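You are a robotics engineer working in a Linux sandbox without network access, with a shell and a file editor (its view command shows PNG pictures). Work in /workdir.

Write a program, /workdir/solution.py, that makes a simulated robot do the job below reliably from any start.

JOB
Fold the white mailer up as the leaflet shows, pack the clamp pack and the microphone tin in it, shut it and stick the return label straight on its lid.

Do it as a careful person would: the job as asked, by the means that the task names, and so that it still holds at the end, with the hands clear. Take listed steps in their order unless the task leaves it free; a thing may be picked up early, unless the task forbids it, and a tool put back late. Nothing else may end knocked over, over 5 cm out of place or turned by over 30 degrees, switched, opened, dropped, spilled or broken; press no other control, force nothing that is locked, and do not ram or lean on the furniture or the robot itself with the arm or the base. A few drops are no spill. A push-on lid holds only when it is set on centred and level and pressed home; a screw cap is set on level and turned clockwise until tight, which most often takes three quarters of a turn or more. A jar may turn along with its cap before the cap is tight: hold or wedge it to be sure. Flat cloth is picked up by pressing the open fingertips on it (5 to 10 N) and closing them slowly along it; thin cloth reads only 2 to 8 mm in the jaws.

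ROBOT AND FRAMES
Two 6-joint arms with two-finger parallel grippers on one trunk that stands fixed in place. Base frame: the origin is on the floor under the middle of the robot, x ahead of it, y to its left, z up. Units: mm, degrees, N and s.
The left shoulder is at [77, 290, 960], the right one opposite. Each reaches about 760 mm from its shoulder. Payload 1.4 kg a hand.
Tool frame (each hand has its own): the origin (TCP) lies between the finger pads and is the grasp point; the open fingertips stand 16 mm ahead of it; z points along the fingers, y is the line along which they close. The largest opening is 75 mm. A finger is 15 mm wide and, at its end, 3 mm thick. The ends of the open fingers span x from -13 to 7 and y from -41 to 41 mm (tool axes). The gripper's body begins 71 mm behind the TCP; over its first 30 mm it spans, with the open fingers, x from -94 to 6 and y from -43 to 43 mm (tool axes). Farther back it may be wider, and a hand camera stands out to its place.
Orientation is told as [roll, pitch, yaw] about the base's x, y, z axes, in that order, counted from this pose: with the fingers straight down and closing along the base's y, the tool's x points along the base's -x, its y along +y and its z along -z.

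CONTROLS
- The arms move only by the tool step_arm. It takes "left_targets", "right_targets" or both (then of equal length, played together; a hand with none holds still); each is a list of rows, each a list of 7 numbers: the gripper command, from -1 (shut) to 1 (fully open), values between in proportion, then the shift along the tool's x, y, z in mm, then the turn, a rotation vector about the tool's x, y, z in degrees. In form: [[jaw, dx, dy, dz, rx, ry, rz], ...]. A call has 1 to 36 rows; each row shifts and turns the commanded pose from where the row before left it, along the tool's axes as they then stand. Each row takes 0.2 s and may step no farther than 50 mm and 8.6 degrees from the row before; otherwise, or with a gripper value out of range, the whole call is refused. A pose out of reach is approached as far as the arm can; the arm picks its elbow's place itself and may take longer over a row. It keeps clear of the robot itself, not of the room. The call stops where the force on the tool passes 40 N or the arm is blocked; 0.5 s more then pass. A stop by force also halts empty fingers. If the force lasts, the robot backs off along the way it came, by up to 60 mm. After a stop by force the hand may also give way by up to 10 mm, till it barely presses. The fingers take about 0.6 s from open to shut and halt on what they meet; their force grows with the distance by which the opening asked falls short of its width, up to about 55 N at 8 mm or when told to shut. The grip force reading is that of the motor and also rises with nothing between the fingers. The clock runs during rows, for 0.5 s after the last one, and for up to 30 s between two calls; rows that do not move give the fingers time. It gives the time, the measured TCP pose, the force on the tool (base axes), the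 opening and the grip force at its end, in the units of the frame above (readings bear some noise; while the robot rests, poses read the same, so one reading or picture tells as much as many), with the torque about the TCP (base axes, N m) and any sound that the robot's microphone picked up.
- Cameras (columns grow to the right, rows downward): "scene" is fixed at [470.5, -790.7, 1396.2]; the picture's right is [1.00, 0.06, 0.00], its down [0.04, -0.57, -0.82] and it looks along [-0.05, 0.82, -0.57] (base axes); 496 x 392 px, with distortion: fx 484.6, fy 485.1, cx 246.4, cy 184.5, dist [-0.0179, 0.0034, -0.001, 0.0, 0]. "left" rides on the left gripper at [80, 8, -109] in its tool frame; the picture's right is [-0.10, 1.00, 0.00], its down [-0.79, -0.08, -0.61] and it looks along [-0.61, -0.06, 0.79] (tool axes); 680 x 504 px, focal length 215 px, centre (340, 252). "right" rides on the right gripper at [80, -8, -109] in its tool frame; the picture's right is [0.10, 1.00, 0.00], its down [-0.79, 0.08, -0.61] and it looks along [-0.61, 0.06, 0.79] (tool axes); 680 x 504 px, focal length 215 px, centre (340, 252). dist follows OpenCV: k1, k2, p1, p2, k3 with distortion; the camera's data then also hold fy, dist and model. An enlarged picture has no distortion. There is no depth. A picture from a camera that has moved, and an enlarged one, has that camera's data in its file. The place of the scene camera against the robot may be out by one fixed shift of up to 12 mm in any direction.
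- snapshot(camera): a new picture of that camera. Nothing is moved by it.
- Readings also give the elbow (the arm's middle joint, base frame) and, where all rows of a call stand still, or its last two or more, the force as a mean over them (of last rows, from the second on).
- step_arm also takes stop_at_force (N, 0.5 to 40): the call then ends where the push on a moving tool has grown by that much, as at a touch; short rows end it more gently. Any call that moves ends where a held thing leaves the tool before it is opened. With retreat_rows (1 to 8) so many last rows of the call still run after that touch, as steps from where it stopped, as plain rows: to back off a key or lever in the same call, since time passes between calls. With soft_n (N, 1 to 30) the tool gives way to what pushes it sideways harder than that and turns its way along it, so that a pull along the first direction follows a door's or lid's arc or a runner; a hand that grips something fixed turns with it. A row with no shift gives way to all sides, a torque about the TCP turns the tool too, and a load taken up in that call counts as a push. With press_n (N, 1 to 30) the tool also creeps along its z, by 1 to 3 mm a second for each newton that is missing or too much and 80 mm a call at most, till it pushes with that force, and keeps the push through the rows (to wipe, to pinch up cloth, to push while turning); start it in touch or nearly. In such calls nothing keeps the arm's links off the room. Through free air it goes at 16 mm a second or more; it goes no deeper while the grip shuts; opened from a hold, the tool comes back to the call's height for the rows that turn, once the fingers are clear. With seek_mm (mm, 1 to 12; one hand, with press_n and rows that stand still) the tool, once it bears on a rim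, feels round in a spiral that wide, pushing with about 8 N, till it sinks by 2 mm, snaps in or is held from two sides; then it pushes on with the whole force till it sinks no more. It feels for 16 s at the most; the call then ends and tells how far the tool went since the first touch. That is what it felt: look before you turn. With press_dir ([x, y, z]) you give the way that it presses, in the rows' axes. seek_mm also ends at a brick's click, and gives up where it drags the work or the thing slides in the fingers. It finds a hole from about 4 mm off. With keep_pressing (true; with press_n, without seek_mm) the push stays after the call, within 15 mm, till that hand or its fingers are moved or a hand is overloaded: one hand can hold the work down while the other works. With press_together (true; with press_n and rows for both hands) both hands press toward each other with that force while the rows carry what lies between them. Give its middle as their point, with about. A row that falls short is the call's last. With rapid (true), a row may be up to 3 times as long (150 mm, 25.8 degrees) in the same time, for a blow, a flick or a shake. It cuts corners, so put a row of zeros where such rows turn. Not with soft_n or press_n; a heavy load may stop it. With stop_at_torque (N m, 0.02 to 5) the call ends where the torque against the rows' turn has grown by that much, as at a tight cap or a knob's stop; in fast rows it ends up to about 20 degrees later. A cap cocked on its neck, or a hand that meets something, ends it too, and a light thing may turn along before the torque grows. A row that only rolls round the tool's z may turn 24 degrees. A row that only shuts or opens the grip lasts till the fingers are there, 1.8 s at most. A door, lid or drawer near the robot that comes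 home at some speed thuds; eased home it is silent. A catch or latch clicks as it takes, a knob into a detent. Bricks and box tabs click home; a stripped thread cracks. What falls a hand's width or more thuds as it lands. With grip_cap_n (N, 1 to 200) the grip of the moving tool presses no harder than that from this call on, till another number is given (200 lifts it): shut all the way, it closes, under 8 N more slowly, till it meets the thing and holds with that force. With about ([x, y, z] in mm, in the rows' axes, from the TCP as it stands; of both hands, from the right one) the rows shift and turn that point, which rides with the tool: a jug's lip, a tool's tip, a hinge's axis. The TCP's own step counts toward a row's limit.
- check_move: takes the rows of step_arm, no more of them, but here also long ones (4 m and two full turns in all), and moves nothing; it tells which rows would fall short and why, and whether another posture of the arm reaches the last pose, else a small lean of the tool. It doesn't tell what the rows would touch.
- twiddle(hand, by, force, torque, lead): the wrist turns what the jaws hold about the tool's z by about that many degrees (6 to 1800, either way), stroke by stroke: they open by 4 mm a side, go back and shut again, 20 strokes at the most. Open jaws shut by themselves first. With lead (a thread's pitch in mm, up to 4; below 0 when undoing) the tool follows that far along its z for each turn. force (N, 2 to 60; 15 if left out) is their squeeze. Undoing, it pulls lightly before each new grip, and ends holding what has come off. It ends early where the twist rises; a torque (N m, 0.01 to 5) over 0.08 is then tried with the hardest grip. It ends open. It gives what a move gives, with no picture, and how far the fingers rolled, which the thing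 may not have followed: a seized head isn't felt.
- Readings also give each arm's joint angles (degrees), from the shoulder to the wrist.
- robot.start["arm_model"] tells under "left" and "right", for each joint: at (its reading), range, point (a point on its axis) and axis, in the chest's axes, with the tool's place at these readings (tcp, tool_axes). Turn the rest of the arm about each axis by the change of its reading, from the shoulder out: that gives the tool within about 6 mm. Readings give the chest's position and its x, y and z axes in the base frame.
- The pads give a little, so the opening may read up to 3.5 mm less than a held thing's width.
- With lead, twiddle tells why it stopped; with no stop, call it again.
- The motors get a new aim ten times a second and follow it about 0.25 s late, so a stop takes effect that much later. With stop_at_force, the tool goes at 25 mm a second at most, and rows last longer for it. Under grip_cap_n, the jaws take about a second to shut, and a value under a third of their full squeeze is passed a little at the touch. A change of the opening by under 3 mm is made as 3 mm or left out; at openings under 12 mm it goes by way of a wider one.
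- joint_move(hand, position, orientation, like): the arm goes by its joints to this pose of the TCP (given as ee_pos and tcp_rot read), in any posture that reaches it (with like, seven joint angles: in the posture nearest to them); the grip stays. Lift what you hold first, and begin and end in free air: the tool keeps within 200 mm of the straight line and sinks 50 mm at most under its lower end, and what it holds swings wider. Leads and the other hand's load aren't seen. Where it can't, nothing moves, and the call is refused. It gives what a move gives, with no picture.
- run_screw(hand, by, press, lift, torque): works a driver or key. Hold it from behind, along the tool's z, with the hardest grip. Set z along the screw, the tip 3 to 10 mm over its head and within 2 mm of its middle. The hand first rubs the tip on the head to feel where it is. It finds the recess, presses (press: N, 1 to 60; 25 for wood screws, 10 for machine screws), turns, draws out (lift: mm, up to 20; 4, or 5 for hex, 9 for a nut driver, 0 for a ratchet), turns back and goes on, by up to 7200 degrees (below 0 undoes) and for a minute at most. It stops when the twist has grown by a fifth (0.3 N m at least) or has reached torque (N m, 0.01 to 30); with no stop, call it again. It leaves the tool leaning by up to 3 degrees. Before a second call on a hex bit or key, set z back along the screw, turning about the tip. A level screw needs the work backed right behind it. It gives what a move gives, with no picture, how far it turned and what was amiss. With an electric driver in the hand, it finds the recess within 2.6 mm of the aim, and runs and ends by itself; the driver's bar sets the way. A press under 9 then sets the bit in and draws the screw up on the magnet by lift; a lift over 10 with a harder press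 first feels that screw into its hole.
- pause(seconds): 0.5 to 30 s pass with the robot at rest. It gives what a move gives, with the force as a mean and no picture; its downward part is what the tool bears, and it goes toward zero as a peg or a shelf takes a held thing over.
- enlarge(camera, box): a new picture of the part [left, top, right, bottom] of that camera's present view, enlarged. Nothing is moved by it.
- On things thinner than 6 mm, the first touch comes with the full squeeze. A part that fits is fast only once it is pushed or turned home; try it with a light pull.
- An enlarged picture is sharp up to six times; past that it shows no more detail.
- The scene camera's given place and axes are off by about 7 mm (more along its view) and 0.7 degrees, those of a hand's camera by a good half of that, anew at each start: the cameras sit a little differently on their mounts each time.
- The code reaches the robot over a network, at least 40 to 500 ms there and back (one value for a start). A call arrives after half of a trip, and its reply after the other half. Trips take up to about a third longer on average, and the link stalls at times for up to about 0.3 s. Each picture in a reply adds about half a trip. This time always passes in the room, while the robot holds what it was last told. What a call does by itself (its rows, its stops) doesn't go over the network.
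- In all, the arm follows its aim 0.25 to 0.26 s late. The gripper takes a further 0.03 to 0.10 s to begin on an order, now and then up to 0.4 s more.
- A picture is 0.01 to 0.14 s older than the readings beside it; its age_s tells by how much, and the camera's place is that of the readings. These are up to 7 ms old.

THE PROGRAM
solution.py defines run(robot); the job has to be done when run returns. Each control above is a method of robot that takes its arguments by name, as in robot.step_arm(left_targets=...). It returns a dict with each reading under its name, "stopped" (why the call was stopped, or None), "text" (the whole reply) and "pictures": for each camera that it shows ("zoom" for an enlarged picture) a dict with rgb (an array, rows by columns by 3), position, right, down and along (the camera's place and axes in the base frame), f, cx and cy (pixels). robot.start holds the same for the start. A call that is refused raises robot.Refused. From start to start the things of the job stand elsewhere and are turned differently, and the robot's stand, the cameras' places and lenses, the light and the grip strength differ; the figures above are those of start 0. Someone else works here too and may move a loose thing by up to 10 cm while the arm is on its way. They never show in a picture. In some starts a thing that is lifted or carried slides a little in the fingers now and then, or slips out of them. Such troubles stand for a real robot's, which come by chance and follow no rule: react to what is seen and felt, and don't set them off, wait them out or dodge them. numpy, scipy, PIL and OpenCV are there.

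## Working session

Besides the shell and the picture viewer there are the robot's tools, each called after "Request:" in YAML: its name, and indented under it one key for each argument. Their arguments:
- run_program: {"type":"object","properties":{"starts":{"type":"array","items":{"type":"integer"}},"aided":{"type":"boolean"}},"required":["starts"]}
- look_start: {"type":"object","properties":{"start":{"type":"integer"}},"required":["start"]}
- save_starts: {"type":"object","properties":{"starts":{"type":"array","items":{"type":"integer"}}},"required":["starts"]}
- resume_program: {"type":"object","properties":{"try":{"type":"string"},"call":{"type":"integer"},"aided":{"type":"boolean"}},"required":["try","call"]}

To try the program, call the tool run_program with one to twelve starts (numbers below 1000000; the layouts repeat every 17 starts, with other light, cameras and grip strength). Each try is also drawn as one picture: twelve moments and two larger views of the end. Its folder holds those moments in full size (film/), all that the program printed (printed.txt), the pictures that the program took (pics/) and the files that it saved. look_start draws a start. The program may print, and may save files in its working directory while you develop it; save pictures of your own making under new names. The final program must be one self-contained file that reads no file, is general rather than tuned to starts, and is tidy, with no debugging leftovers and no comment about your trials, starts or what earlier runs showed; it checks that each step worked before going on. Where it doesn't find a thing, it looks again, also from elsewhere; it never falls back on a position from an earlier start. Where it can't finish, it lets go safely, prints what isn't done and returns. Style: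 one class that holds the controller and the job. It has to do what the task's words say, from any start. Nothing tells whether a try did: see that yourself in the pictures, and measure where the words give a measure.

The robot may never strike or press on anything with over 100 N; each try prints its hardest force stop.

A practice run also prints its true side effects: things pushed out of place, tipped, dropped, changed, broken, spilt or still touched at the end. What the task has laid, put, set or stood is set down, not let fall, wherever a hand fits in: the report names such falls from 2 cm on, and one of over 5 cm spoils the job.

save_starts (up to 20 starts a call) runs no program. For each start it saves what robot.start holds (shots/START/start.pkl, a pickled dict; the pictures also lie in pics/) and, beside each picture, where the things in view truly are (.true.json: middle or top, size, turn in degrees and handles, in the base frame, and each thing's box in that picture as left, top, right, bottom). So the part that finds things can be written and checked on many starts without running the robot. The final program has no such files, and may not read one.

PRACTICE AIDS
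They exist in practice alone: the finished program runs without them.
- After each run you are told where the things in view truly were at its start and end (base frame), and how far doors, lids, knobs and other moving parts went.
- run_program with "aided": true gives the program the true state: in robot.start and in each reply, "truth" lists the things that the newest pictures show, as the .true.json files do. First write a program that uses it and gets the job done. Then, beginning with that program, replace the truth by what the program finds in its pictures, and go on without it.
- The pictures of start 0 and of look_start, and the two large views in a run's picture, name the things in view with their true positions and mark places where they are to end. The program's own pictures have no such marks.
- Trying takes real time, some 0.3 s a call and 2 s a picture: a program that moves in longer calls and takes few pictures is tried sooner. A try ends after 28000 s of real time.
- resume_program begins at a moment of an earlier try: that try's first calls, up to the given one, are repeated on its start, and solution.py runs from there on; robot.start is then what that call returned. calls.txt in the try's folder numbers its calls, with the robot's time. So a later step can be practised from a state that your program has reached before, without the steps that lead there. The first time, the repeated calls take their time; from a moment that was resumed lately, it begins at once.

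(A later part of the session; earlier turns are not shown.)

```bash
cd /workdir && cat dev/fold.py
```

```text
    # ---------------------------------------------------------------- poses in the mailer's frame

    def pose(self, place, R, force=(0, 0, 0), lever=(0, 0, 0)):
        """A pose of the tips from a place and a force in the mailer's axes; the force acts `lever` away from them."""
        force = self.box_R @ np.array(force, float)
        return self.at(*place), R, np.r_[force, np.cross(self.box_R @ np.array(lever, float) / 1000, force)]

    def turned(self, R, w):
        return self.box_R @ turn(*w) @ self.box_R.T @ R

    def slanted(self, hand, outward, back, roll=0.0):
        """The hand leans to its own side and toward the front; its camera faces the front, or with roll 90 that side."""
        return self.box_R @ turn(-SIDE[hand] * outward) @ turn(y=-back) @ turn(z=-SIDE[hand] * roll) @ DOWN

    def roomy(self, near, far):
        """A lean toward the robot, which has to be the less the nearer to it the mailer lies."""
        return np.interp(self.box_p[0], [340, 375], [near, far])

    def aside(self, hand, *rolls):
        """Put the hand out of the way, turned to each of these rolls in turn; with no roll its camera overlooks the mailer."""
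        self.go(hand, *[self.pose((-10, SIDE[hand] * 210, 135), self.slanted(hand, 20, 5, roll)) for roll in rolls], step=40, rest=1)
        self.anchor(hand)

    def outside(self, panel, spot, angles, behind=4.0):
        """Where a fingertip stands that touches the outside of a panel at a spot of the flat blank, and the way it pushes."""
        M, t = self.frame(panel, angles)
        return M @ np.r_[spot, CARD / 2 - behind] + t, M[:, 2]

    def stiffness(self, hand, way):
        """The force per millimetre with which the arm resists a push along this direction."""
        points, axes = self.chain(hand, self.joints(hand))[2:]
        levers = np.cross(axes, (self.tip(hand)[0] - points) / 1000) @ way
        return 1e-3 / (levers ** 2 / STIFFNESS).sum()

    def sweep(self, hand, path, stops, force, most=10.0):
        """Push a panel through these angles, the harder the more the fingertip lags; path(angle) is place, way, orientation."""
        for a, b in zip(stops, stops[1:] + stops[-1:] * 2):
            steps = [path(angle) for angle in np.linspace(a, b, int(abs(b - a) / 12) + 2)[1:]]
            self.go(hand, *[(*self.pose(place, R, force * way), *jaw) for place, way, R, *jaw in steps], step=15, rest=1)
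            way = self.box_R @ steps[-1][1]
            lag = (self.goal[hand][0] - self.tip(hand)[0]) @ way
            if b == stops[-1]: self.say('sweep %.0f %.1fN lag %.0f' % (b, force, lag), hand)  # dev
            if any(np.linalg.norm(self.goal[h][0] - self.tip(h)[0]) > 24 + 8 * (h == hand) for h in HANDS):
                raise RuntimeError('the mailer gave way instead of its crease')
            if b == stops[-1] and lag < 3:
                break
            force = np.clip(force + 0.9 * lag * self.stiffness(hand, way), 0, most)
        return force

    def hold(self, hand, u, v, R, force=18.0, jaw=0.0):
        """Press the mailer to the table with shut fingertips."""
        down = self.touch(hand, *self.pose((u, v, CARD), R, -force * UP))
        self.go(hand, self.pose((u, v, 100), R), down[0], jaw=jaw, rest=1)
        self.settle(hand, *down[0], within=3, tries=1)
        self.confirm(hand)
        self.go(hand, *down[1:])

    def lift(self, hand, height=100.0):
        p, R = self.tip(hand)[0], self.goal[hand][1]
        self.go(hand, (p, R), (np.r_[p[:2], TABLE + height], R))

    # ---------------------------------------------------------------- the flat blank

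    def steer(self, target, press):
        """Slide the flat blank to a place and square to the robot, caged between two fingertips in opposite corners."""
        yaw = turn_of(self.box_R)[2]
        route = self.route(target, np.clip(yaw, -60, 60))
        above, paths, ends = {}, {}, {}
        for h in HANDS:
            flip = SIDE[h] * np.array([1 if (yaw > 0) == (abs(yaw) > 12) else -1, 1, 0])
            places = [self.at(*(flip * c)) for c in ((72, 150, 0), (70, 140, 0), (68, 132, 0), (62, 131, 0))]
            places += [p + R @ (flip * [56, 130, 0]) for p, R in route]
            for lean, roll in product((5, 12, -8, 20, -20, 28, 36, 44), (0, -80 * SIDE[h], 80 * SIDE[h])):
                poses = [(p + [0, 0, 1], self.stance(h, p, lean, 0, roll), press * np.r_[0.55 * unit(p - last + [0, 0, -1e-3])[:2], -1])
                         for p, last in zip(places, places[:1] + places)]
                above[h] = [(poses[0][0] + [0, 0, z], poses[0][1]) for z in (90, 16)]
                if self.reaches(h, above[h] + poses + [(poses[-1][0] + [0, 0, 70], poses[-1][1])]):
                    break
            paths[h], ends[h] = self.touch(h, *poses[0]) + poses[1:], poses[-1]
        self.move(**above, jaw=dict.fromkeys(HANDS, 0), rest=1)
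        for h in HANDS:
            self.settle(h, *above[h][-1], within=2.5)
        self.confirm(*HANDS)
        self.move(**paths, rest=1)
        for _ in range(2):
            self.say('steered', *HANDS)
            lag = {h: (ends[h][0] - self.tip(h)[0]) * [1, 1, 0] for h in HANDS}
            if 4 < max(map(np.linalg.norm, lag.values())) < 45:
                self.move(**{h: [(self.goal[h][0] + lag[h], *ends[h][1:])] for h in HANDS}, step=8, rest=1)
        self.move(**{h: [(self.tip(h)[0] + [0, 0, z], self.goal[h][1]) for z in (0, 12, 70)] for h in HANDS}, rest=1)

    def prise(self, hand, edge, out, camera, tilt=42.0, land=(7.0, 0.0)):
        """Raise a panel that lies on the table: one finger bears on the card past the crease, the other lifts the edge."""
        edge, out, camera = np.r_[edge, 0.0], np.r_[out, 0.0], np.r_[camera, 0.0]
        axis = np.cross(out, UP)

        def on_toe(R, place, angle, force):
            lever = turn(*(angle * axis)) @ (out * OPEN / 2)
            return self.pose(place - lever, self.turned(R, angle * axis), force, lever)

        def on_heel(R, angle, width, press, share=0.9):
            lever = turn(*(angle * axis)) @ (-out * width / 2)
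            return self.pose(edge - width * out + CARD * UP - lever, self.turned(R, angle * axis), -press * UP, share * lever)

        start = edge + land[0] * out + land[1] * camera
        for lean in (0.03, 0.15, 0.25, 0.35):
            R = self.facing(-lean * camera - UP, camera)
            down = self.touch(hand, *on_toe(R, start, -8, -4 * UP))
            down += [on_toe(R, edge - 2 * out, a, -f * UP - out) for a, f in ((-8, 4), (-3, 6))]
            if self.reaches(hand, down + [on_heel(R, -2.3, OPEN, 20, 0.2), on_heel(R, tilt + 1, OPEN, 20), on_heel(R, tilt + 3, OPEN, 0)]):
                break
        self.go(hand, on_toe(R, start + 60 * UP, -8, 0 * UP), down[0], jaw=OPEN, rest=1, grip_cap_n=200)
        self.settle(hand, *down[0], within=1.5, tries=2)
        self.confirm(hand)
        press = min(30, 98 * self.stiffness(hand, UP))
        self.go(hand, *down[1:], on_heel(R, -2.3, OPEN, press, 0.2), step=5)
        self.go(hand, jaw=0, rest=2, grip_cap_n=0.43 * press)
        width = self.width(hand)
        self.say('pinch %.2f %.0fN %.0fN' % (lean, press, self.state[hand + '_grasp_force']), hand)
        self.go(hand, *[on_heel(R, a, width, press) for a in np.r_[4, np.linspace(11, tilt, 5)]], swing=8.3)
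        self.say('tilt %.0fN' % self.state[hand + '_grasp_force'], hand)
        self.go(hand, (*on_heel(R, tilt, OPEN, 8), OPEN), jaw=self.width(hand) + 3, grip_cap_n=200, rest=1)
        p, tilted = on_heel(R, tilt, OPEN, 0)[:2]
        self.go(hand, (p, tilted), (p + 60 * UP, R))

    # ---------------------------------------------------------------- walls and ears

    def raise_front(self):
        self.aside('right', 45)
        self.hold('left', 22, 42, self.slanted('left', 39, 0, 90), 26)
        R = self.slanted('right', 27, self.roomy(0, 8), 85)

        def wall(angle):
            edge, way = self.outside('front', (-109, -45), {'front': angle}, 2)
            face = self.outside('front', (-51.4 - 43, -45), {'front': angle})[0]
            return (edge - [0, 0, 16], unit(way + [0.4, 0, 0]), R) if angle < 75 else (face, way, R)

        self.go('right', self.pose((-105, -50, 70), R), self.pose((-120, -46, 30), R), self.pose((-120, -46, 14), R), jaw=0, rest=1)
        self.go('right', self.pose((-114, -46, 5), R), self.pose(wall(22)[0], R, (1.5, 0, 0)), step=5)
        force = self.sweep('right', wall, [22, 50, 90, 115, 138], 4)
        for force in np.arange(force + 3, 28, 3.5):
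            u, _, z = self.local(self.tip('right')[0])
            place, way, _ = wall(max(135, np.degrees(np.arctan2(z - 1.5, -51.4 - u)) + 9))
            self.go('right', self.pose(place, R, force * way), rest=2)
            self.say('flat %d' % force, 'right')
            if np.linalg.norm(self.state['right_ft_force']) > 29:
                break
        self.go('right', self.pose(place, R, force * way), rest=12)
        self.say('flat', 'right')
        self.go('right', *[self.pose(wall(a)[0], R) for a in np.linspace(145, 76, 6)], step=20)
        self.lift('right')
        self.lift('left')
        self.angle.update({'front': 95, 'left front ear': -42, 'right front ear': -42})

    def tilted(self, hand, place, R, press, back, tilt):
        """The pose of a hand that holds the mailer and has rolled it about the lower edge on that hand's side."""
        place = place + back * unit(UP - self.box_R.T @ R[:, 2])
        edge, roll = np.array([0, SIDE[hand] * 90.0, 0]), (-SIDE[hand] * tilt, 0, 0)
        return self.pose(edge + turn(*roll) @ (place - edge), self.turned(R, roll), -press * UP)

    def by_front(self, hand, angle, press=0.0, back=0.0, tilt=0.0, lean=24.0):
        """The pose of a hand that holds the front wall at this angle."""
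        R = self.turned(self.slanted(hand, lean, 0, 90), (0, angle - 90, 0))
        place = self.outside('front', (-72 - lean / 3, SIDE[hand] * (57 - 0.38 * lean)), {'front': angle}, 0)[0]
        return self.tilted(hand, place, R, press, back, tilt)

    def by_rim(self, hand, angle, press=0.0, back=0.0):
        """The pose of a hand that holds the front wall and keeps out of the way of the lid."""
        return self.by_front(hand, angle, press, back, lean=42)

    def by_ear(self, hand, angle, press=0.0, back=0.0, tilt=0.0, ear=88.0, lean=-38.0):
        """The pose of a hand that holds the back wall at this angle by its ear."""
        R = self.turned(self.slanted(hand, 90 - ear, lean), (0, -angle, 0))
        panel = hand + ' back ear'
        place = self.outside(panel, (81, SIDE[hand] * 104), {'back': angle, panel: ear}, 0)[0]
        return self.tilted(hand, place, R, press, back, tilt)

    def by_side(self, hand, angle=90.0, press=0.0, back=0.0, tilt=0.0):
        """The pose of a hand that holds the double wall on its side."""
        R = self.slanted(hand, 0, 53)
        return self.tilted(hand, np.array([2, SIDE[hand] * 80, 33]), R, press, back, tilt)

    def grip(self, hand, by, angle, jaw=40.0):
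        """Take hold of a panel; by(hand, angle) is the pose for it."""
        way = [by(hand, angle, back=back) for back in (80, 45)]
        self.go(hand, *(way if self.track(hand, way, 40, 8) else way[1:]), jaw=jaw, rest=1)
        self.settle(hand, *by(hand, angle, back=45)[:2], within=3, tries=1)
        if not self.grips:
            self.confirm(hand)
        self.go(hand, by(hand, angle), step=15, rest=1)
        self.clamp(hand, by)

    def clamp(self, hand, by):
        self.go(hand, jaw=0, rest=2)
        self.grips[hand] = by
        self.say('gripped', hand)
        if self.width(hand) < 1:
            raise RuntimeError('the fingers missed the card')

    def carry(self, hand, angle, target):
        """Slide the mailer, which this hand holds, to a place and square to the robot."""
        place = self.local(self.tip(hand)[0])
        self.box_p, self.box_R = target, np.eye(3)
        p, R = self.at(*place), self.grips[hand](hand, angle)[1]
        self.go(hand, (p, R), step=10, rest=1)
        self.settle(hand, p, R, within=4)
        self.box_p = self.box_p + (self.tip(hand)[0] - p) * [1, 1, 0]
        self.say('carried', hand)

    def release(self, hand, angle=90.0):
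        by = self.grips.pop(hand, None)
        if by:
            self.go(hand, by(hand, angle), jaw=30, rest=2)
            self.go(hand, by(hand, angle, back=45), by(hand, angle, back=80))

    def fold_ear(self, hand, end, top=180):
        side, panel = SIDE[hand], '%s %s ear' % (hand, end)
        start = self.angle[panel]
        stances = {'front': ([12, 25, 36, 36, 32], [self.roomy(9, 18), self.roomy(9, 14), 8, -5, -18], [95, 85, 35, 0, 0]),
                   'back': ([33, 33, 34, 34, 25], [3, 3, 3, 6, 10], [0, 0, 0, 0, 0])}[end]

        def ear(angle, behind=5.0):
            R = self.slanted(hand, *[np.interp(angle, [-40, 0, 60, 110, 160], a) for a in stances])
            return *self.outside(panel, (80 if end == 'back' else -73, side * 116), {**self.angle, panel: angle}, behind), R

        p, _, R = ear(start, 16)
        away = -self.box_R.T @ R[:, 2]
        self.go(hand, self.pose(p + 40 * away + 65 * UP, R), self.pose(p + 40 * away + 15 * UP, R), self.pose(p, R), jaw=0)
        self.sweep(hand, ear, [start] + [a for a in (10, 60, 120, 160) if a > start + 25] + [top], 1.5, 4)
        p, way, R = ear(top)
        away = -self.box_R.T @ R[:, 2]
        self.go(hand, self.pose(p, R), self.pose(p - 12 * way, R), self.pose(p - 15 * way + 75 * away, R))
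        self.angle[panel] = 92

    def crease_ear(self, hand, holder):
        """Bend a back ear up, which the holder offers by tilting the mailer."""
        def astride(lean, v, z, jaw):
            return *self.pose((80, SIDE[hand] * v, z), self.slanted(hand, lean, 10)), jaw

        by_ear = partial(self.by_ear, lean=10)
        self.go(holder, self.by_front(holder, 90, 1, tilt=18), rest=1)
        self.go(hand, astride(45, 160, 130, OPEN), astride(50, 138, 84, OPEN), rest=1)
        self.go(hand, astride(50, 118, 60, OPEN), astride(50, 96, 54, OPEN), step=12)
        self.go(hand, astride(45, 98, 56, 0), step=1, rest=3)
        self.say('pinched', hand)
        self.move(**{holder: [self.by_front(holder, 90, 3)], hand: [by_ear(hand, 0, ear=70)]}, step=10, swing=4, rest=1)
        self.go(hand, by_ear(hand, 0, 1, ear=102), rest=1)
        self.say('bent', hand)
        self.go(hand, by_ear(hand, 0, ear=75), by_ear(hand, 0, ear=55))
        self.go(hand, by_ear(hand, 0, ear=55), jaw=30, rest=1)
        self.go(hand, by_ear(hand, 0, back=70, ear=55))
        self.angle[hand + ' back ear'] = 52

    def lift_back(self, hand):
        """Raise the back wall by an ear; from flat the wrist needs two grips for it."""
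        start = self.angle['back']
        if start < 18:
            by_ear = partial(self.by_ear, lean=np.interp(self.box_p[0], [350, 385], [-8, 0]))
            self.grip(hand, by_ear, start, 36)
            self.go(hand, *[by_ear(hand, a, 3, ear=90) for a in np.linspace(start, 60, 8)], rest=1)
            self.say('lifted', hand)
            start = 27
            self.go(hand, *[by_ear(hand, a, ear=90) for a in np.linspace(52, start, 4)])
            self.go(hand, jaw=30, rest=2)
            self.go(hand, self.by_ear(hand, start), rest=1)
            self.clamp(hand, self.by_ear)
        else:
            self.grip(hand, self.by_ear, start, 36)
        self.go(hand, *[self.by_ear(hand, a, 3) for a in np.linspace(start, 85, 8)], rest=1)
        self.angle['back'] = 85
        self.say('swung', hand)

    def roll_side(self, hand, tilt):
        """Raise a side wall from below, while the other hand tilts the mailer, and roll its inner wall over the ears."""
        side, holder = SIDE[hand], OTHER[hand]
        by = self.grips[holder]

        def fingers(v, z, lean, jaw, force=(0, 0), finger=1, u=-9):
            """One fingertip (1: the inner, -1: the outer) stands at v and z."""
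            place = np.array([u, side * v, z]) + finger * (turn(-side * lean) @ [0, side, 0]) * jaw / 2
            R = self.turned(self.slanted(hand, lean, np.interp(v, [105, 170], [30, 15])), (0, 0, 1.5 * side * min(lean, 0)))
            return *self.pose(place, R, (0, side * force[0], force[1])), jaw

        def flap(outer, top, lean, jaw, force):
            p, way = self.outside(hand + ' inner', (0, side * 186), {hand + ' outer': outer, hand + ' top': top}, 3)
            return fingers(side * p[1], p[2], lean, jaw, force * way[1:] * [side, 1], u=-16)

        def astride(top, inner, reach, low, force):
            """The outer fingertip leans on the outer wall, `low` above the table; the other bears on the inner wall."""
            angles = {hand + ' outer': 90, hand + ' top': top, hand + ' inner': inner}
            p = self.outside(hand + ' inner', (0, side * (147.1 + reach)), angles, 1.5)[0]
            across, up = 85 - side * p[1], p[2] - low
            return fingers(85, low, np.degrees(np.arctan2(up, across)), np.hypot(across, up), force, -1)

        end = 295 * np.array([np.cos(np.radians(tilt - 2)), np.sin(np.radians(tilt - 2))]) - [90, 0]
        self.go(holder, by(holder, 94, 4), by(holder, 94, 4, tilt=tilt), rest=1)
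        self.say('tilted', holder)
        under = [fingers(end[0] + v, end[1] + z, 50, 0, u=-16) for v, z in ((34, 40), (22, -26), (-18, -34))]
        self.go(hand, *under, step=20)
        self.say('under', hand)
        self.move(**{holder: [by(holder, 85, 7)], hand: [fingers(*((175, 28) if tilt < 15 else (140, 56)), 50, 0, (-0.5, 0.5), u=-16)]},
                  step=8, swing=4, rest=1)
        self.say('down', hand)
        self.go(hand, fingers(132, 62, 50, 0, (-1, 1), u=-16), fingers(104, 90, 52, 0, (-1, 1), u=-16), flap(88, 20, 55, 10, 1.5), step=15)
        self.go(holder, by(holder, 92, 7))
        self.angle.update({'back': 90, hand + ' outer': 88, hand + ' top': 20, hand + ' inner': 15})
        self.say('a', hand)
        self.see([self.view(hand)], hand + ' outer')
        if self.angle[hand + ' outer'] < 65:
            raise RuntimeError('the side wall has not come up')
        self.go(hand, flap(90, 35, 58, 60, 2.5), astride(35, 18, 38, 34, (-4, -2)), step=10, rest=1)
        self.say('b', hand)
        self.go(hand, astride(60, 25, 28, 37, (-3, -4)), astride(85, 20, 18, 40, (-2, -6)), swing=3, rest=2)
        self.say('d', hand)
        self.go(hand, astride(90, 40, 30, 33, (-2, -3)), fingers(88, 25, -8, 33, (-1, -1), -1), swing=4, rest=1)
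        self.say('f', hand)
        self.go(hand, fingers(88, 24, -8, 24, (-1, 0), -1), fingers(88, 24, -7, 14, (-1, 0), -1), fingers(86, 24, -2, 10, (0, 0), -1),
                swing=1, rest=2)
        self.say('i', hand)
        self.go(hand, fingers(85, 24, 3, 10, (0, -8), -1), swing=3, rest=2)
        self.say('j', hand)
        self.angle.update({hand + ' outer': 90, hand + ' top': 84, hand + ' inner': 96})

    def squeeze(self, hand):
        """Squeeze a double wall till its tab stands over the slot."""
        self.go(hand, self.pose((-9, SIDE[hand] * 80, 24), self.slanted(hand, 1, 30)), jaw=0, rest=4, grip_cap_n=22)
        self.say('squeezed', hand)
        self.go(hand, jaw=30, rest=2, grip_cap_n=200)
        self.say('open', hand)

    def press_home(self, hand):
        """Press on the top of a double wall, so that its tab goes home in the slot."""
        side, R = SIDE[hand], self.slanted(hand, 52, 25)
        self.go(hand, self.pose((-9, side * 68, 95), R), jaw=0, rest=1)
        self.go(hand, *self.touch(hand, *self.pose((-9, side * 66, 60), R, (0, 0, -12))), jaw=0, rest=3)
        self.say('pressed', hand)
        self.lift(hand, 110)

    # ---------------------------------------------------------------- the lid

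    def by_wing(self, hand, angle, press=0.0, back=0.0):
        """The pose of a hand that holds a wing of the upright lid at this angle."""
        R = self.turned(self.slanted(hand, 52, 0, 90), (0, 0, SIDE[hand] * angle))
        place = self.outside(hand + ' wing', (163, SIDE[hand] * 92), {'back': 90, hand + ' wing': angle}, 0)[0]
        return self.tilted(hand, place, R, press, back, 0)

    def by_flap(self, hand, angle, press=0.0, back=0.0):
        """The pose of a hand that holds the tuck flap of the upright lid at this angle; the lid leans back as it bends."""
        lid = -0.14 * angle
        R = self.turned(self.slanted(hand, 30, 0, 90), (0, -angle - lid, 0))
        place = self.outside('flap', (225, SIDE[hand] * 46), {'back': 90, 'lid': lid, 'flap': angle}, 0)[0]
        return self.tilted(hand, place, R, press, back, 0)

    def crease(self, hand, by, angle):
        """Take a flat panel between the fingers, bend it to this angle and let it spring back."""
        self.grip(hand, by, 0, 50)
        self.go(hand, *[by(hand, a) for a in np.linspace(0, angle, 10)], rest=1)
        self.say('bent', hand)
        self.go(hand, *[by(hand, a) for a in np.linspace(angle - 10, angle / 2, 4)])
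        self.release(hand, angle / 2)

    def fold_wing(self, hand):
        """Push a creased wing round with the front finger, the other being behind the lid, and pinch it flat."""
        side = SIDE[hand]

        def finger(u, v, jaw, force=0.0):
            return *self.pose((u + jaw / 2, side * v, 110), self.slanted(hand, np.interp(v, [50, 100], [64, 52]), 0, 90), (0, -side * force, 0)), jaw

        p, R = finger(26, 120, 44)[:2]
        self.go(hand, (p + self.box_R @ [-5, side * 25, 35], R), finger(26, 120, 44), jaw=44, rest=1)
        self.settle(hand, p, R, within=2.5, tries=2)
        self.go(hand, finger(24, 85, 44, 0.5), finger(23, 65, 42, 2.5), finger(26, 45, 34, 2.5), step=12, rest=1)
        self.say('pushed', hand)
        self.go(hand, finger(38, 36, 20, 1), finger(48, 34, 0), step=4, rest=3)
        self.say('flat', hand)
        self.go(hand, finger(30, 42, 30), finger(28, 70, 34), finger(28, 120, 34), step=15)
        self.go(hand, (p + self.box_R @ [0, side * 40, 45], R))
        self.angle[hand + ' wing'] = 91

    def on_flap(self, hand, lid, flap, reach=42.0, press=0.0):
        """The pose with the front fingertip on the tuck flap, `reach` from its crease; the other is behind or on the lid."""
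        place = self.outside('flap', (208.5 + reach, 0), {'back': 90, 'lid': lid, 'flap': flap}, 1.5)[0]
        return self.pose(place + [TUCK_JAW / 2, 0, 0], self.slanted(hand, 34, 0, 90), -press * UP)

    def press_flap(self, hand, other):
        """Set one fingertip on the tuck flap and press straight down, which half shuts the lid."""
        lid, flap = self.angle['lid'], self.angle['flap']
        p, R, _ = self.on_flap(hand, lid, flap)
        self.go(hand, (p + self.box_R @ [0, SIDE[hand] * 130, 30], R), (p + 28 * UP, R), (p + 20 * UP, R), jaw=TUCK_JAW, rest=1)
        self.settle(hand, p + 20 * UP, R, within=2, tries=2)
        self.confirm(other)
        p = self.on_flap(hand, lid, flap)[0]
        self.guide(hand, [(p + 9 * UP, R), (p, R)])
        self.say('landed', hand)
        way = [(6, 13, 1.5), (13, 25, 2.8), (28, 22, 2.0)] * int(lid < 12) + [(max(lid + 6, 42), 20, 1.6)]
        self.go(hand, *[self.on_flap(hand, a, flap + more, 42, press) for a, more, press in way], step=10, rest=1)
        self.angle.update({'lid': way[-1][0], 'flap': flap + 20})
        self.say('down', hand)

    def lead_in(self, hand, other):
        """Go on down: one finger holds the lid while the other bends the flap just enough to pass inside the front wall."""
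        place = self.box_p
        for way in ([(46, 74, 43, 2.0), (48, 84, 43, 2.8)], [(50, 95, 42, 3.5), (52, 106, 42, 4.5)], [(54, 112, 42, 5), (55, 116, 41, 5.5)],
                    [(59, 116, 37, 6), (62, 115, 34, 6)], *[[(67, 112, 28, 6)]] * 3):
            self.see([self.view(other)], 'lid', 'flap', play=30)
            self.say('lid', hand)
            if self.angle['lid'] > 63 and self.angle['flap'] > 98:
                return
            if np.linalg.norm(self.box_p - place) > 40:
                break
            self.guide(hand, [self.on_flap(hand, *step) for step in way])
            self.angle.update({'lid': way[-1][0], 'flap': way[-1][1]})
        raise RuntimeError('the flap does not go into the mailer')

    def press_lid(self, hand):
        """Let the flap go and press the lid home with the finger that is on it."""
        def on_lid(angle, reach, press):
            place = self.outside('lid', (108.6 + reach, 0), {'back': 90, 'lid': angle}, 1.5)[0]
            return *self.pose(place - [OPEN / 2, 0, 0], self.slanted(hand, 34, 0, 90), -press * UP), OPEN

        self.go(hand, on_lid(70, 36, 6), on_lid(76, 48, 6), step=4, rest=1)
        self.say('let', hand)
        for press in (7, 12, 17):
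            self.go(hand, on_lid(90, 56, press), step=5, rest=2)
            self.say('press', hand)
        self.lift(hand, 130)
        self.angle.update({'lid': 90, 'flap': 88})
```

```bash
cd /workdir && cat dev/job.py
```

```text
    # ---------------------------------------------------------------- packing

    def pick(self, hand, name, attempt):
        """Take a thing with the hand leaning as it has to in the mailer; returns its width and the pose it is taken in."""
        p, yaw, _ = self.find(hand, name, THING_TOP)
        away, round_ = self.stance(hand, p), len(THINGS[name][0]) > 4
        if round_:
            grips = [(turn_of(away @ DOWN)[2] + a, 48) for a in (0, 45, -45, 80, -80)]
        else:
            grips = sorted([(yaw + a, 56 if a % 180 else 40) for a in (0, 90, 180, 270)],
                           key=lambda g: np.linalg.norm(turn_of(away.T @ turn(z=g[0]) @ DOWN)) + 3 * g[1])
        grips = [(turn(z=bearing) @ turn(y=-lean) @ DOWN, width) for lean in (PACKING_LEAN, 20, 38) for bearing, width in grips]
        grips = (grip for grip in grips if self.reaches(hand, [(p + z * UP, grip[0]) for z in (100, -16, 40)]))
        grips = list(islice(grips, 1 + attempt // 2))
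        if not grips:
            raise RuntimeError('the %s is out of reach' % name)
        R, width = grips[-1]
        self.go(hand, (p + 90 * UP, R), (p + 30 * UP, R), jaw=min(width + 26, OPEN), rest=1)
        self.settle(hand, p + 30 * UP, R, within=2)
        near, turned = self.refind(hand, name, p, yaw)
        R = R if round_ else turn(z=turned) @ R
        self.go(hand, *[(self.goal[hand][0] + near - p - z * UP, R) for z in (15, 36)], step=6, rest=1)
        self.settle(hand, near - 12 * UP, R, within=2, tries=2)
        self.go(hand, jaw=0, rest=2, grip_cap_n=12)
        self.say('picked', hand)
        if abs(self.width(hand) - width) > 6:
            raise RuntimeError('the fingers missed the %s' % name)
        return self.width(hand), (near - 12 * UP, R)

    def set_down(self, hand, p, R):
        self.go(hand, (p + 23 * UP, R), *self.touch(hand, p, R, -4 * UP), step=12, rest=1)
        self.say('set', hand)
        self.go(hand, jaw=self.width(hand) + 10, rest=2, grip_cap_n=200)
        p, back = self.tip(hand)[0], -R[:, 2] * [1, 1, 0]
        self.go(hand, (p, R), (p + 10 * back + 40 * UP, R), (p + 30 * back + 110 * UP, R), step=15, rest=1)

    def put_in(self, hand, name, v, attempt):
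        """Carry a thing low to the mailer and set it down in it; if the hand is stopped, the thing is put back."""
        width, (home, taken) = self.pick(hand, name, attempt)
        R = self.slanted(hand, 0, np.degrees(np.arccos(-taken[2, 2])))
        try:
            self.lift(hand, 45)
            for path in ([(-6, SIDE[hand] * 175, 50)], [(-6, SIDE[hand] * 140, 88), (-6, v, 88)]):
                self.go(hand, *[self.pose(place, R) for place in path], step=20, rest=1)
                self.say('carried', hand)
                if self.width(hand) < width - 8:
                    raise RuntimeError('the %s has slipped out of the fingers' % name)
            self.settle(hand, *self.goal[hand][:2], within=2)
            self.set_down(hand, self.goal[hand][0] * [1, 1, 0] + (TABLE + 7) * UP, R)
        except RuntimeError:
            if self.jaw[hand] < 5 and self.width(hand) > 10:
                self.lift(hand, 95)
                self.go(hand, (home + 85 * UP, taken), step=20)
                self.set_down(hand, home, taken)
            raise

    def pack(self, name, v):
        for attempt in range(6):
            self.attempt(self.put_in, 'left', name, v, attempt)
            if self.is_packed(name, self.inspect()):
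                return
        raise RuntimeError('the %s is not in the mailer' % name)

    # ---------------------------------------------------------------- the label

    def take_label(self, hand):
        """Pinch the end of the label that stands out from its feeder and peel it off; returns the hand's stance to it."""
        middle, yaw = self.find_label(hand)
        M = turn(z=yaw)
        for lean, skew in product((45, 38, 30, 22), (0, 12, 24, 32)):
            stance = turn(x=-skew) @ turn(z=90) @ DOWN
            p, R, along = middle + M @ [-29, 0, 0], M @ turn(y=-lean) @ stance, M @ turn(y=-lean) @ -UP
            above, stance = [(p - 30 * along + 40 * UP, R), (p - 30 * along, R)], turn(y=-45) @ stance
            if self.reaches(hand, above + [(p, R), (p + M @ [-5, 0, 80], R), self.pose((-10, SIDE[hand] * 150, 170), self.box_R @ stance),
                                           self.pose((-45, 0, 70), self.box_R @ stance)]):
                break
        self.go(hand, *above, jaw=44, rest=1)
        self.settle(hand, *above[1], within=2)
        middle, turned = self.refind(hand, 'return label', middle, yaw)
        M, R, shift = turn(z=turned) @ M, turn(z=turned) @ R, middle + turn(z=turned) @ M @ [-29, 0, 0] - p
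        self.go(hand, (self.goal[hand][0] + shift + 30 * along, R), step=10, rest=1)
        self.settle(hand, p + shift, R, within=2, tries=2)
        self.go(hand, jaw=0, rest=2)
        self.say('pinch', hand)
        self.go(hand, (p + shift + M @ [-3, 0, 30], R), (p + shift + M @ [-5, 0, 80], R), step=8)
        return stance

    def show_label(self, hand, stance):
        """Show the label to the other hand's camera; returns how far it reaches past the tips, its offset and its skew."""
        R = self.box_R @ stance
        self.go(hand, self.pose((-10, SIDE[hand] * 150, 170), R))
        sheet = self.box_R @ turn(y=-45) @ np.array([[0, 0, 1], [0, 1, 0], [-1, 0, 0]])
        for roll in (-70, -55, -40, 0):
            pose = self.pose((-12, SIDE[hand] * 15, LID_TOP + 100), turn(*(roll * -sheet[:, 0])) @ R)
            if self.reaches(hand, [pose]):
                break
        self.go(hand, pose, rest=1)
        p, shown = self.tip(hand)
        axes = shown @ R.T @ sheet
        picture = self.look_at(OTHER[hand], p + 30 * axes[:, 0], 85)
        score, middle, skew = self.match(picture, 'return label', p + 30 * axes[:, 0], 25, 1, range(-25, 26), axes)
        along, across, _ = (middle - p) @ axes
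        self.log('   held %.2f' % score, roll, along, across, skew)
        if score < 0.27:
            raise RuntimeError('the label is not in the fingers')
        along, across, _ = turn(z=-skew) @ [along, across, 0]
        return along + 42.5, across, turn(*(-skew * sheet[:, 2])) @ R

    def stick_label(self, hand):
        """Lay the label on the lid from its far end, hold it there with the other hand and let go."""
        other = OTHER[hand]
        length, v, R = self.show_label(hand, self.take_label(hand))
        self.go(hand, self.pose((-12, 0, LID_TOP + 90), R), rest=1)
        self.see([self.view(other)])
        slopes = np.radians([65, 48, 35, 20, 6])
        arc = [self.pose((45 - length * np.cos(a), -v, LID_TOP + length * np.sin(a)), R) for a in slopes]
        self.go(hand, arc[0], step=8, rest=1)
        self.settle(hand, *arc[0][:2], within=1.5)
        self.say('over', hand)
        self.go(hand, *[(p + self.goal[hand][0] - arc[0][0], R) for p, *_ in arc[1:]], step=5, rest=1)
        self.say('laid', hand)
        finger = self.slanted(other, 52, -12, 45)
        self.go(other, self.pose((18, SIDE[other] * 60, 140), finger), self.pose((18, 0, LID_TOP + 20), finger), jaw=0, rest=1)
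        self.settle(other, *self.goal[other][:2], within=3, tries=1)
        self.go(other, *self.touch(other, *self.pose((18, 0, LID_TOP + 2), finger, -6 * UP)), rest=2)
        self.go(hand, jaw=12, rest=2)
        self.go(hand, self.pose((-55, 0, LID_TOP + 16), R), self.pose((-75, 0, LID_TOP + 36), R), step=6)
        self.go(hand, self.pose((-60, SIDE[hand] * 110, 130), R))
        self.aside(hand, 0)
        self.lift(other, 120)

    def label_on_lid(self):
        """The turn of the label on the lid, told by the strokes of its print; None if the lid is bare."""
        pictures = self.inspect('lid')[1::2]
        grid = np.stack(np.meshgrid(np.arange(-40, 43, 0.4), np.arange(-52, 52, 0.4), LID_TOP + 0.5, indexing='ij'), -1)[:, :, 0]
        ink = strokes = 0
        for picture in pictures:
            level = np.nan_to_num(self.sample(self.tones(picture)[0][..., 1], self.project(picture, grid @ self.box_R.T + self.box_p)))
            along, across = np.gradient(level / np.median(level))
            ink += np.mean(np.hypot(along, across) > 0.04) / len(pictures)
            strokes += np.sum((along + 1j * across) ** 4)
        self.log('   on lid %.3f' % ink, np.angle(strokes, deg=True) / 4)
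        return np.angle(strokes, deg=True) / 4 if ink > 0.02 else None

    def smooth_label(self, hand):
        """Press the label down all over."""
        R = self.slanted(hand, 12, 10, 0)
        self.go(hand, self.pose((0, 0, 120), R), self.pose((0, 0, LID_TOP + 16), R), jaw=24, rest=1)
        self.settle(hand, *self.goal[hand][:2], within=2, tries=2)
        for u in (0, 17, 34, -17, -34):
            self.go(hand, *self.touch(hand, *self.pose((u, 0, LID_TOP + 2), R, -7 * UP)), rest=2)
            self.go(hand, self.pose((u, 0, LID_TOP + 14), R))
        self.lift(hand, 120)

    def label(self):
        for _ in range(4):
            self.attempt(self.stick_label, 'right')
            if self.label_on_lid() is not None:
                self.attempt(self.smooth_label, 'left')
                skew = self.label_on_lid()
                if skew is None or abs(skew) > 6 or self.angle['lid'] < 84:
                    break
                return
        raise RuntimeError('the label is not straight on the shut lid')

    # ---------------------------------------------------------------- the job

    def inspect(self, *doubtful):
        """Put the free hands aside and look at the mailer, twice with each if panels are in doubt; returns the pictures."""
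        pictures = []
        for h in HANDS:
            if h not in self.grips:
                rolled = abs(self.box_R[:, 1] @ self.goal[h][1][:, 0]) > 0.4
                if doubtful:
                    self.aside(h, *([80] if rolled else [0, 80]))
                    pictures.append(self.view(h))
                self.aside(h, *([80, 0] if rolled and not doubtful else [0]))
                pictures.append(self.view(h))
        self.see(pictures, *doubtful)
        return pictures

    def let_go(self, *hands):
        """Open the fingers and draw the hands back the way that they came, a hand that holds the mailer last."""
        for h in sorted(hands, key=lambda h: h in self.grips):
            self.grips.pop(h, None)
            p, R = self.tip(h)
            back = unit(UP - R[:, 2])
            for step in (dict(jaw=min(OPEN, self.width(h) + 25), rest=2, grip_cap_n=200), dict(step=15)):
                with suppress(RuntimeError):
                    self.go(h, (p + ('step' in step) * max(30, (TABLE + 130 - p[2]) / back[2]) * back, R), **step)

    def attempt(self, step, *arguments, hands=HANDS):
        """Run a step; if it meets with trouble, these hands let go."""
        try:
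            step(*arguments)
            return True
        except RuntimeError as trouble:
            print('trouble:', trouble)
            self.say('trouble in %s: %s' % (getattr(step, '__name__', ''), trouble), *HANDS)
            self.let_go(*hands)
            return False

    def achieve(self, panel, least, step, *arguments, tries=4, also=()):
        """Repeat a step till the pictures show the panel at this angle at least."""
        for _ in range(tries):
            self.attempt(step, *arguments)
            self.inspect(panel, *also)
            self.say('> ' + panel)
            if self.angle[panel] >= least:
                return
        raise RuntimeError('the %s is not folded' % panel)

    def steady(self, hand, by, place):
        """Have this hand, and no other, hold the mailer by its front wall, at this place."""
        if OTHER[hand] in self.grips or self.grips.get(hand, by) not in (self.by_front, self.by_rim):
            for h in list(self.grips):
                self.release(h)
            self.inspect()
        if hand not in self.grips:
            self.aside(hand, 80)
            self.grip(hand, by, self.angle['front'])
        elif self.grips[hand] != by:
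            self.go(hand, self.grips[hand](hand, 90), jaw=26, rest=2)
            self.go(hand, by(hand, 90), rest=1)
            self.clamp(hand, by)
        self.bring(hand, 90, place)

    def bring(self, hand, angle, place):
        if np.linalg.norm(place - self.box_p) > 12 or abs(turn_of(self.box_R)[2]) > 4:
            self.carry(hand, angle, place)
            self.inspect()

    def take_bearings(self):
        for _ in range(3):
            self.locate_blank()
            if self.attempt(self.calibrate):
                return
        raise RuntimeError('the hands cannot be gauged against the blank')

    def square_blank(self):
        """Steer the flat blank to the working place, unless it lies there."""
        for press in (6, 7, 9, 11, 7, 11):
            target = self.place_for(378, -8)
            self.log('target', target, 'from', self.box_p, turn_of(self.box_R)[2])
            if np.linalg.norm(target - self.box_p) < 18 and abs(turn_of(self.box_R)[2]) < 6:
                return
            self.attempt(self.steer, target, press)
            self.locate_blank()
        if np.linalg.norm(target - self.box_p) > 28 or abs(turn_of(self.box_R)[2]) > 10:
            raise RuntimeError('the blank cannot be brought to the working place')

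    def prise_front(self):
        if np.linalg.norm(self.place_for(378, -8) - self.box_p) > 28 or abs(turn_of(self.box_R)[2]) > 10:
            self.square_blank()
        self.prise('right', (-109, -45), (-1, 0), (0, -1), 44)
        self.angle['front'] = 20

    def front_ear(self, hand):
        holder = OTHER[hand]
        self.steady(holder, self.by_front, self.place_for(378, -8))
        self.go(holder, self.by_front(holder, 82, 6))
        self.angle['front'] = 82
        self.fold_ear(hand, 'front')
        self.go(holder, self.by_front(holder, 90, 3))
        self.angle['front'] = 90

    def back_ear(self, hand):
        spots = [(u, -220) for u in (80, 130, 180)] * (hand == 'right')
        self.steady(OTHER[hand], self.by_front, self.place_for(378, -8, hand=spots))
        if self.angle[hand + ' back ear'] < 25:
            self.crease_ear(hand, OTHER[hand])
        else:
            self.fold_ear(hand, 'back')

    def raise_back(self):
        if 'right' in self.grips:
            self.let_go('right')
            self.inspect('back')
        self.steady('left', self.by_rim, self.place_for(352, -8))
        self.go('left', self.by_rim('left', 90, 5))
        self.inspect('back')
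        self.lift_back('right')
        self.release('left')

    def hold_for_side(self, hand):
        """Hold the mailer where this hand can roll its wall: for the left one by a back ear, then by the latched left wall."""
        if hand == 'left':
            if self.grips.get('right') != self.by_ear:
                self.achieve('back', 72, self.raise_back)
            self.bring('right', 85, self.place_for(390, -8, back=100, left=220))
            return
        place = self.place_for(384, 35, back=100, left=100)
        if self.grips.get('left') != self.by_side:
            if self.box_p[0] < 365:
                if 'right' not in self.grips:
                    self.steady('right', self.by_front, place)
                self.bring('right', 89, place)
            self.grip('left', self.by_side, 90, 30)
        if 'right' in self.grips:
            self.release('right')
            self.inspect()
        self.bring('left', 90, place)

    def close_side(self, hand, tilt):
        """Roll a side wall over its ears and work it till its tab clicks into the slot."""
        holder, clicks = OTHER[hand], self.clicks
        outer, top, inner = panels = [hand + ' ' + panel for panel in ('outer', 'top', 'inner')]
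        for _ in range(6):
            if sum(self.angle[panel] for panel in panels) < 225:
                ready = self.attempt(self.hold_for_side, hand) and self.attempt(self.roll_side, hand, tilt, hands=[hand])
            else:
                ready = holder in self.grips or self.attempt(self.steady, holder, self.by_front, self.place_for(384, 0, 100, 100))
                ready = ready and self.attempt(self.over_side, hand, hands=[hand])
            if ready:
                self.attempt(self.latch, hand, clicks, hands=[hand])
            if self.clicks > clicks:
                self.angle.update({'front': 89, 'back': 89, hand + ' front ear': 89, hand + ' back ear': 89, outer: 90, top: 82, inner: 98})
                self.inspect(outer)
            else:
                self.inspect(*['back'] * (hand == 'left'), *panels)
            self.say('> ' + outer)
            if self.clicks > clicks and self.angle[outer] > 82:
                return
        raise RuntimeError('the %s wall is not latched' % hand)

    def over_side(self, hand):
        self.go(hand, self.pose((-12, SIDE[hand] * 80, 100), self.slanted(hand, 0, 30)), jaw=44)

    def latch(self, hand, clicks):
        self.squeeze(hand)
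        self.go(hand, self.pose((0, SIDE[hand] * 80, 100), self.slanted(hand, 0, 30)))
        if self.clicks == clicks:
            self.press_home(hand)

    def wing(self, hand):
        holder = OTHER[hand]
        self.steady(holder, self.by_rim, self.place_for(388, 42, back=100, left=100, right=100))
        self.go(holder, self.by_rim(holder, 90, 6))
        self.aside(hand, 80)
        if self.angle[hand + ' wing'] < 25:
            self.crease(hand, self.by_wing, 102)
            self.angle[hand + ' wing'] = 50
        else:
            self.fold_wing(hand)

    def over_flap(self):
        """Hold the mailer with the left hand and bring the right one above the upright lid; returns its pose."""
        self.steady('left', self.by_rim, self.place_for(388, 42, back=100, left=100, right=100))
        self.go('left', self.by_rim('left', 90, 6))
        self.aside('right', 80)
        high = self.pose((40, -130, 225), self.slanted('right', 40, 0, 90))
        self.go('right', high)
        return high

    def crease_flap(self):
        high = self.over_flap()
        self.crease('right', self.by_flap, 92)
        self.angle['flap'] = 45
        self.go('right', high)

    def shut(self):
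        if self.grips:
            self.release('left')
            self.inspect('lid', 'flap')
        self.aside('right', 0, 80)
        self.press_flap('right', 'left')
        self.lead_in('right', 'left')
        self.press_lid('right')

    def fold_up(self):
        self.take_bearings()
        self.square_blank()
        self.take_bearings()
        self.achieve('front', 10, self.prise_front, tries=6)
        self.achieve('front', 84, self.raise_front, also=('left front ear', 'right front ear'))
        for hand in HANDS[::-1]:
            self.achieve(hand + ' front ear', 84, self.front_ear, hand)
        for hand in HANDS:
            self.achieve(hand + ' back ear', 84, self.back_ear, hand, tries=6)
        self.close_side('left', 13)
        self.close_side('right', 24)
        self.attempt(self.release, 'left')
        self.inspect()

    def close_lid(self):
        for hand in HANDS:
            self.achieve(hand + ' wing', 82, self.wing, hand, tries=6)
        self.achieve('flap', 25, self.crease_flap)
        self.achieve('lid', 85, self.shut, tries=3, also=('flap',))

    def work(self):
        steps = [('fold the mailer up', self.fold_up), ('pack the clamp pack', partial(self.pack, 'clamp pack', -29)),
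                 ('pack the microphone tin', partial(self.pack, 'microphone tin', 28)), ('shut the mailer', self.close_lid),
                 ('stick the label on', self.label)]
        try:
            while steps:
                steps[0][1]()
                steps.pop(0)
        except RuntimeError as trouble:
            print('Stopped: %s. Not done: %s.' % (trouble, ', '.join(name for name, _ in steps)))
            self.say('STOPPED %s' % trouble)
            self.let_go(*HANDS)
        for h in HANDS:
            self.attempt(partial(self.go, h, self.park(h), step=40), hands=())
```

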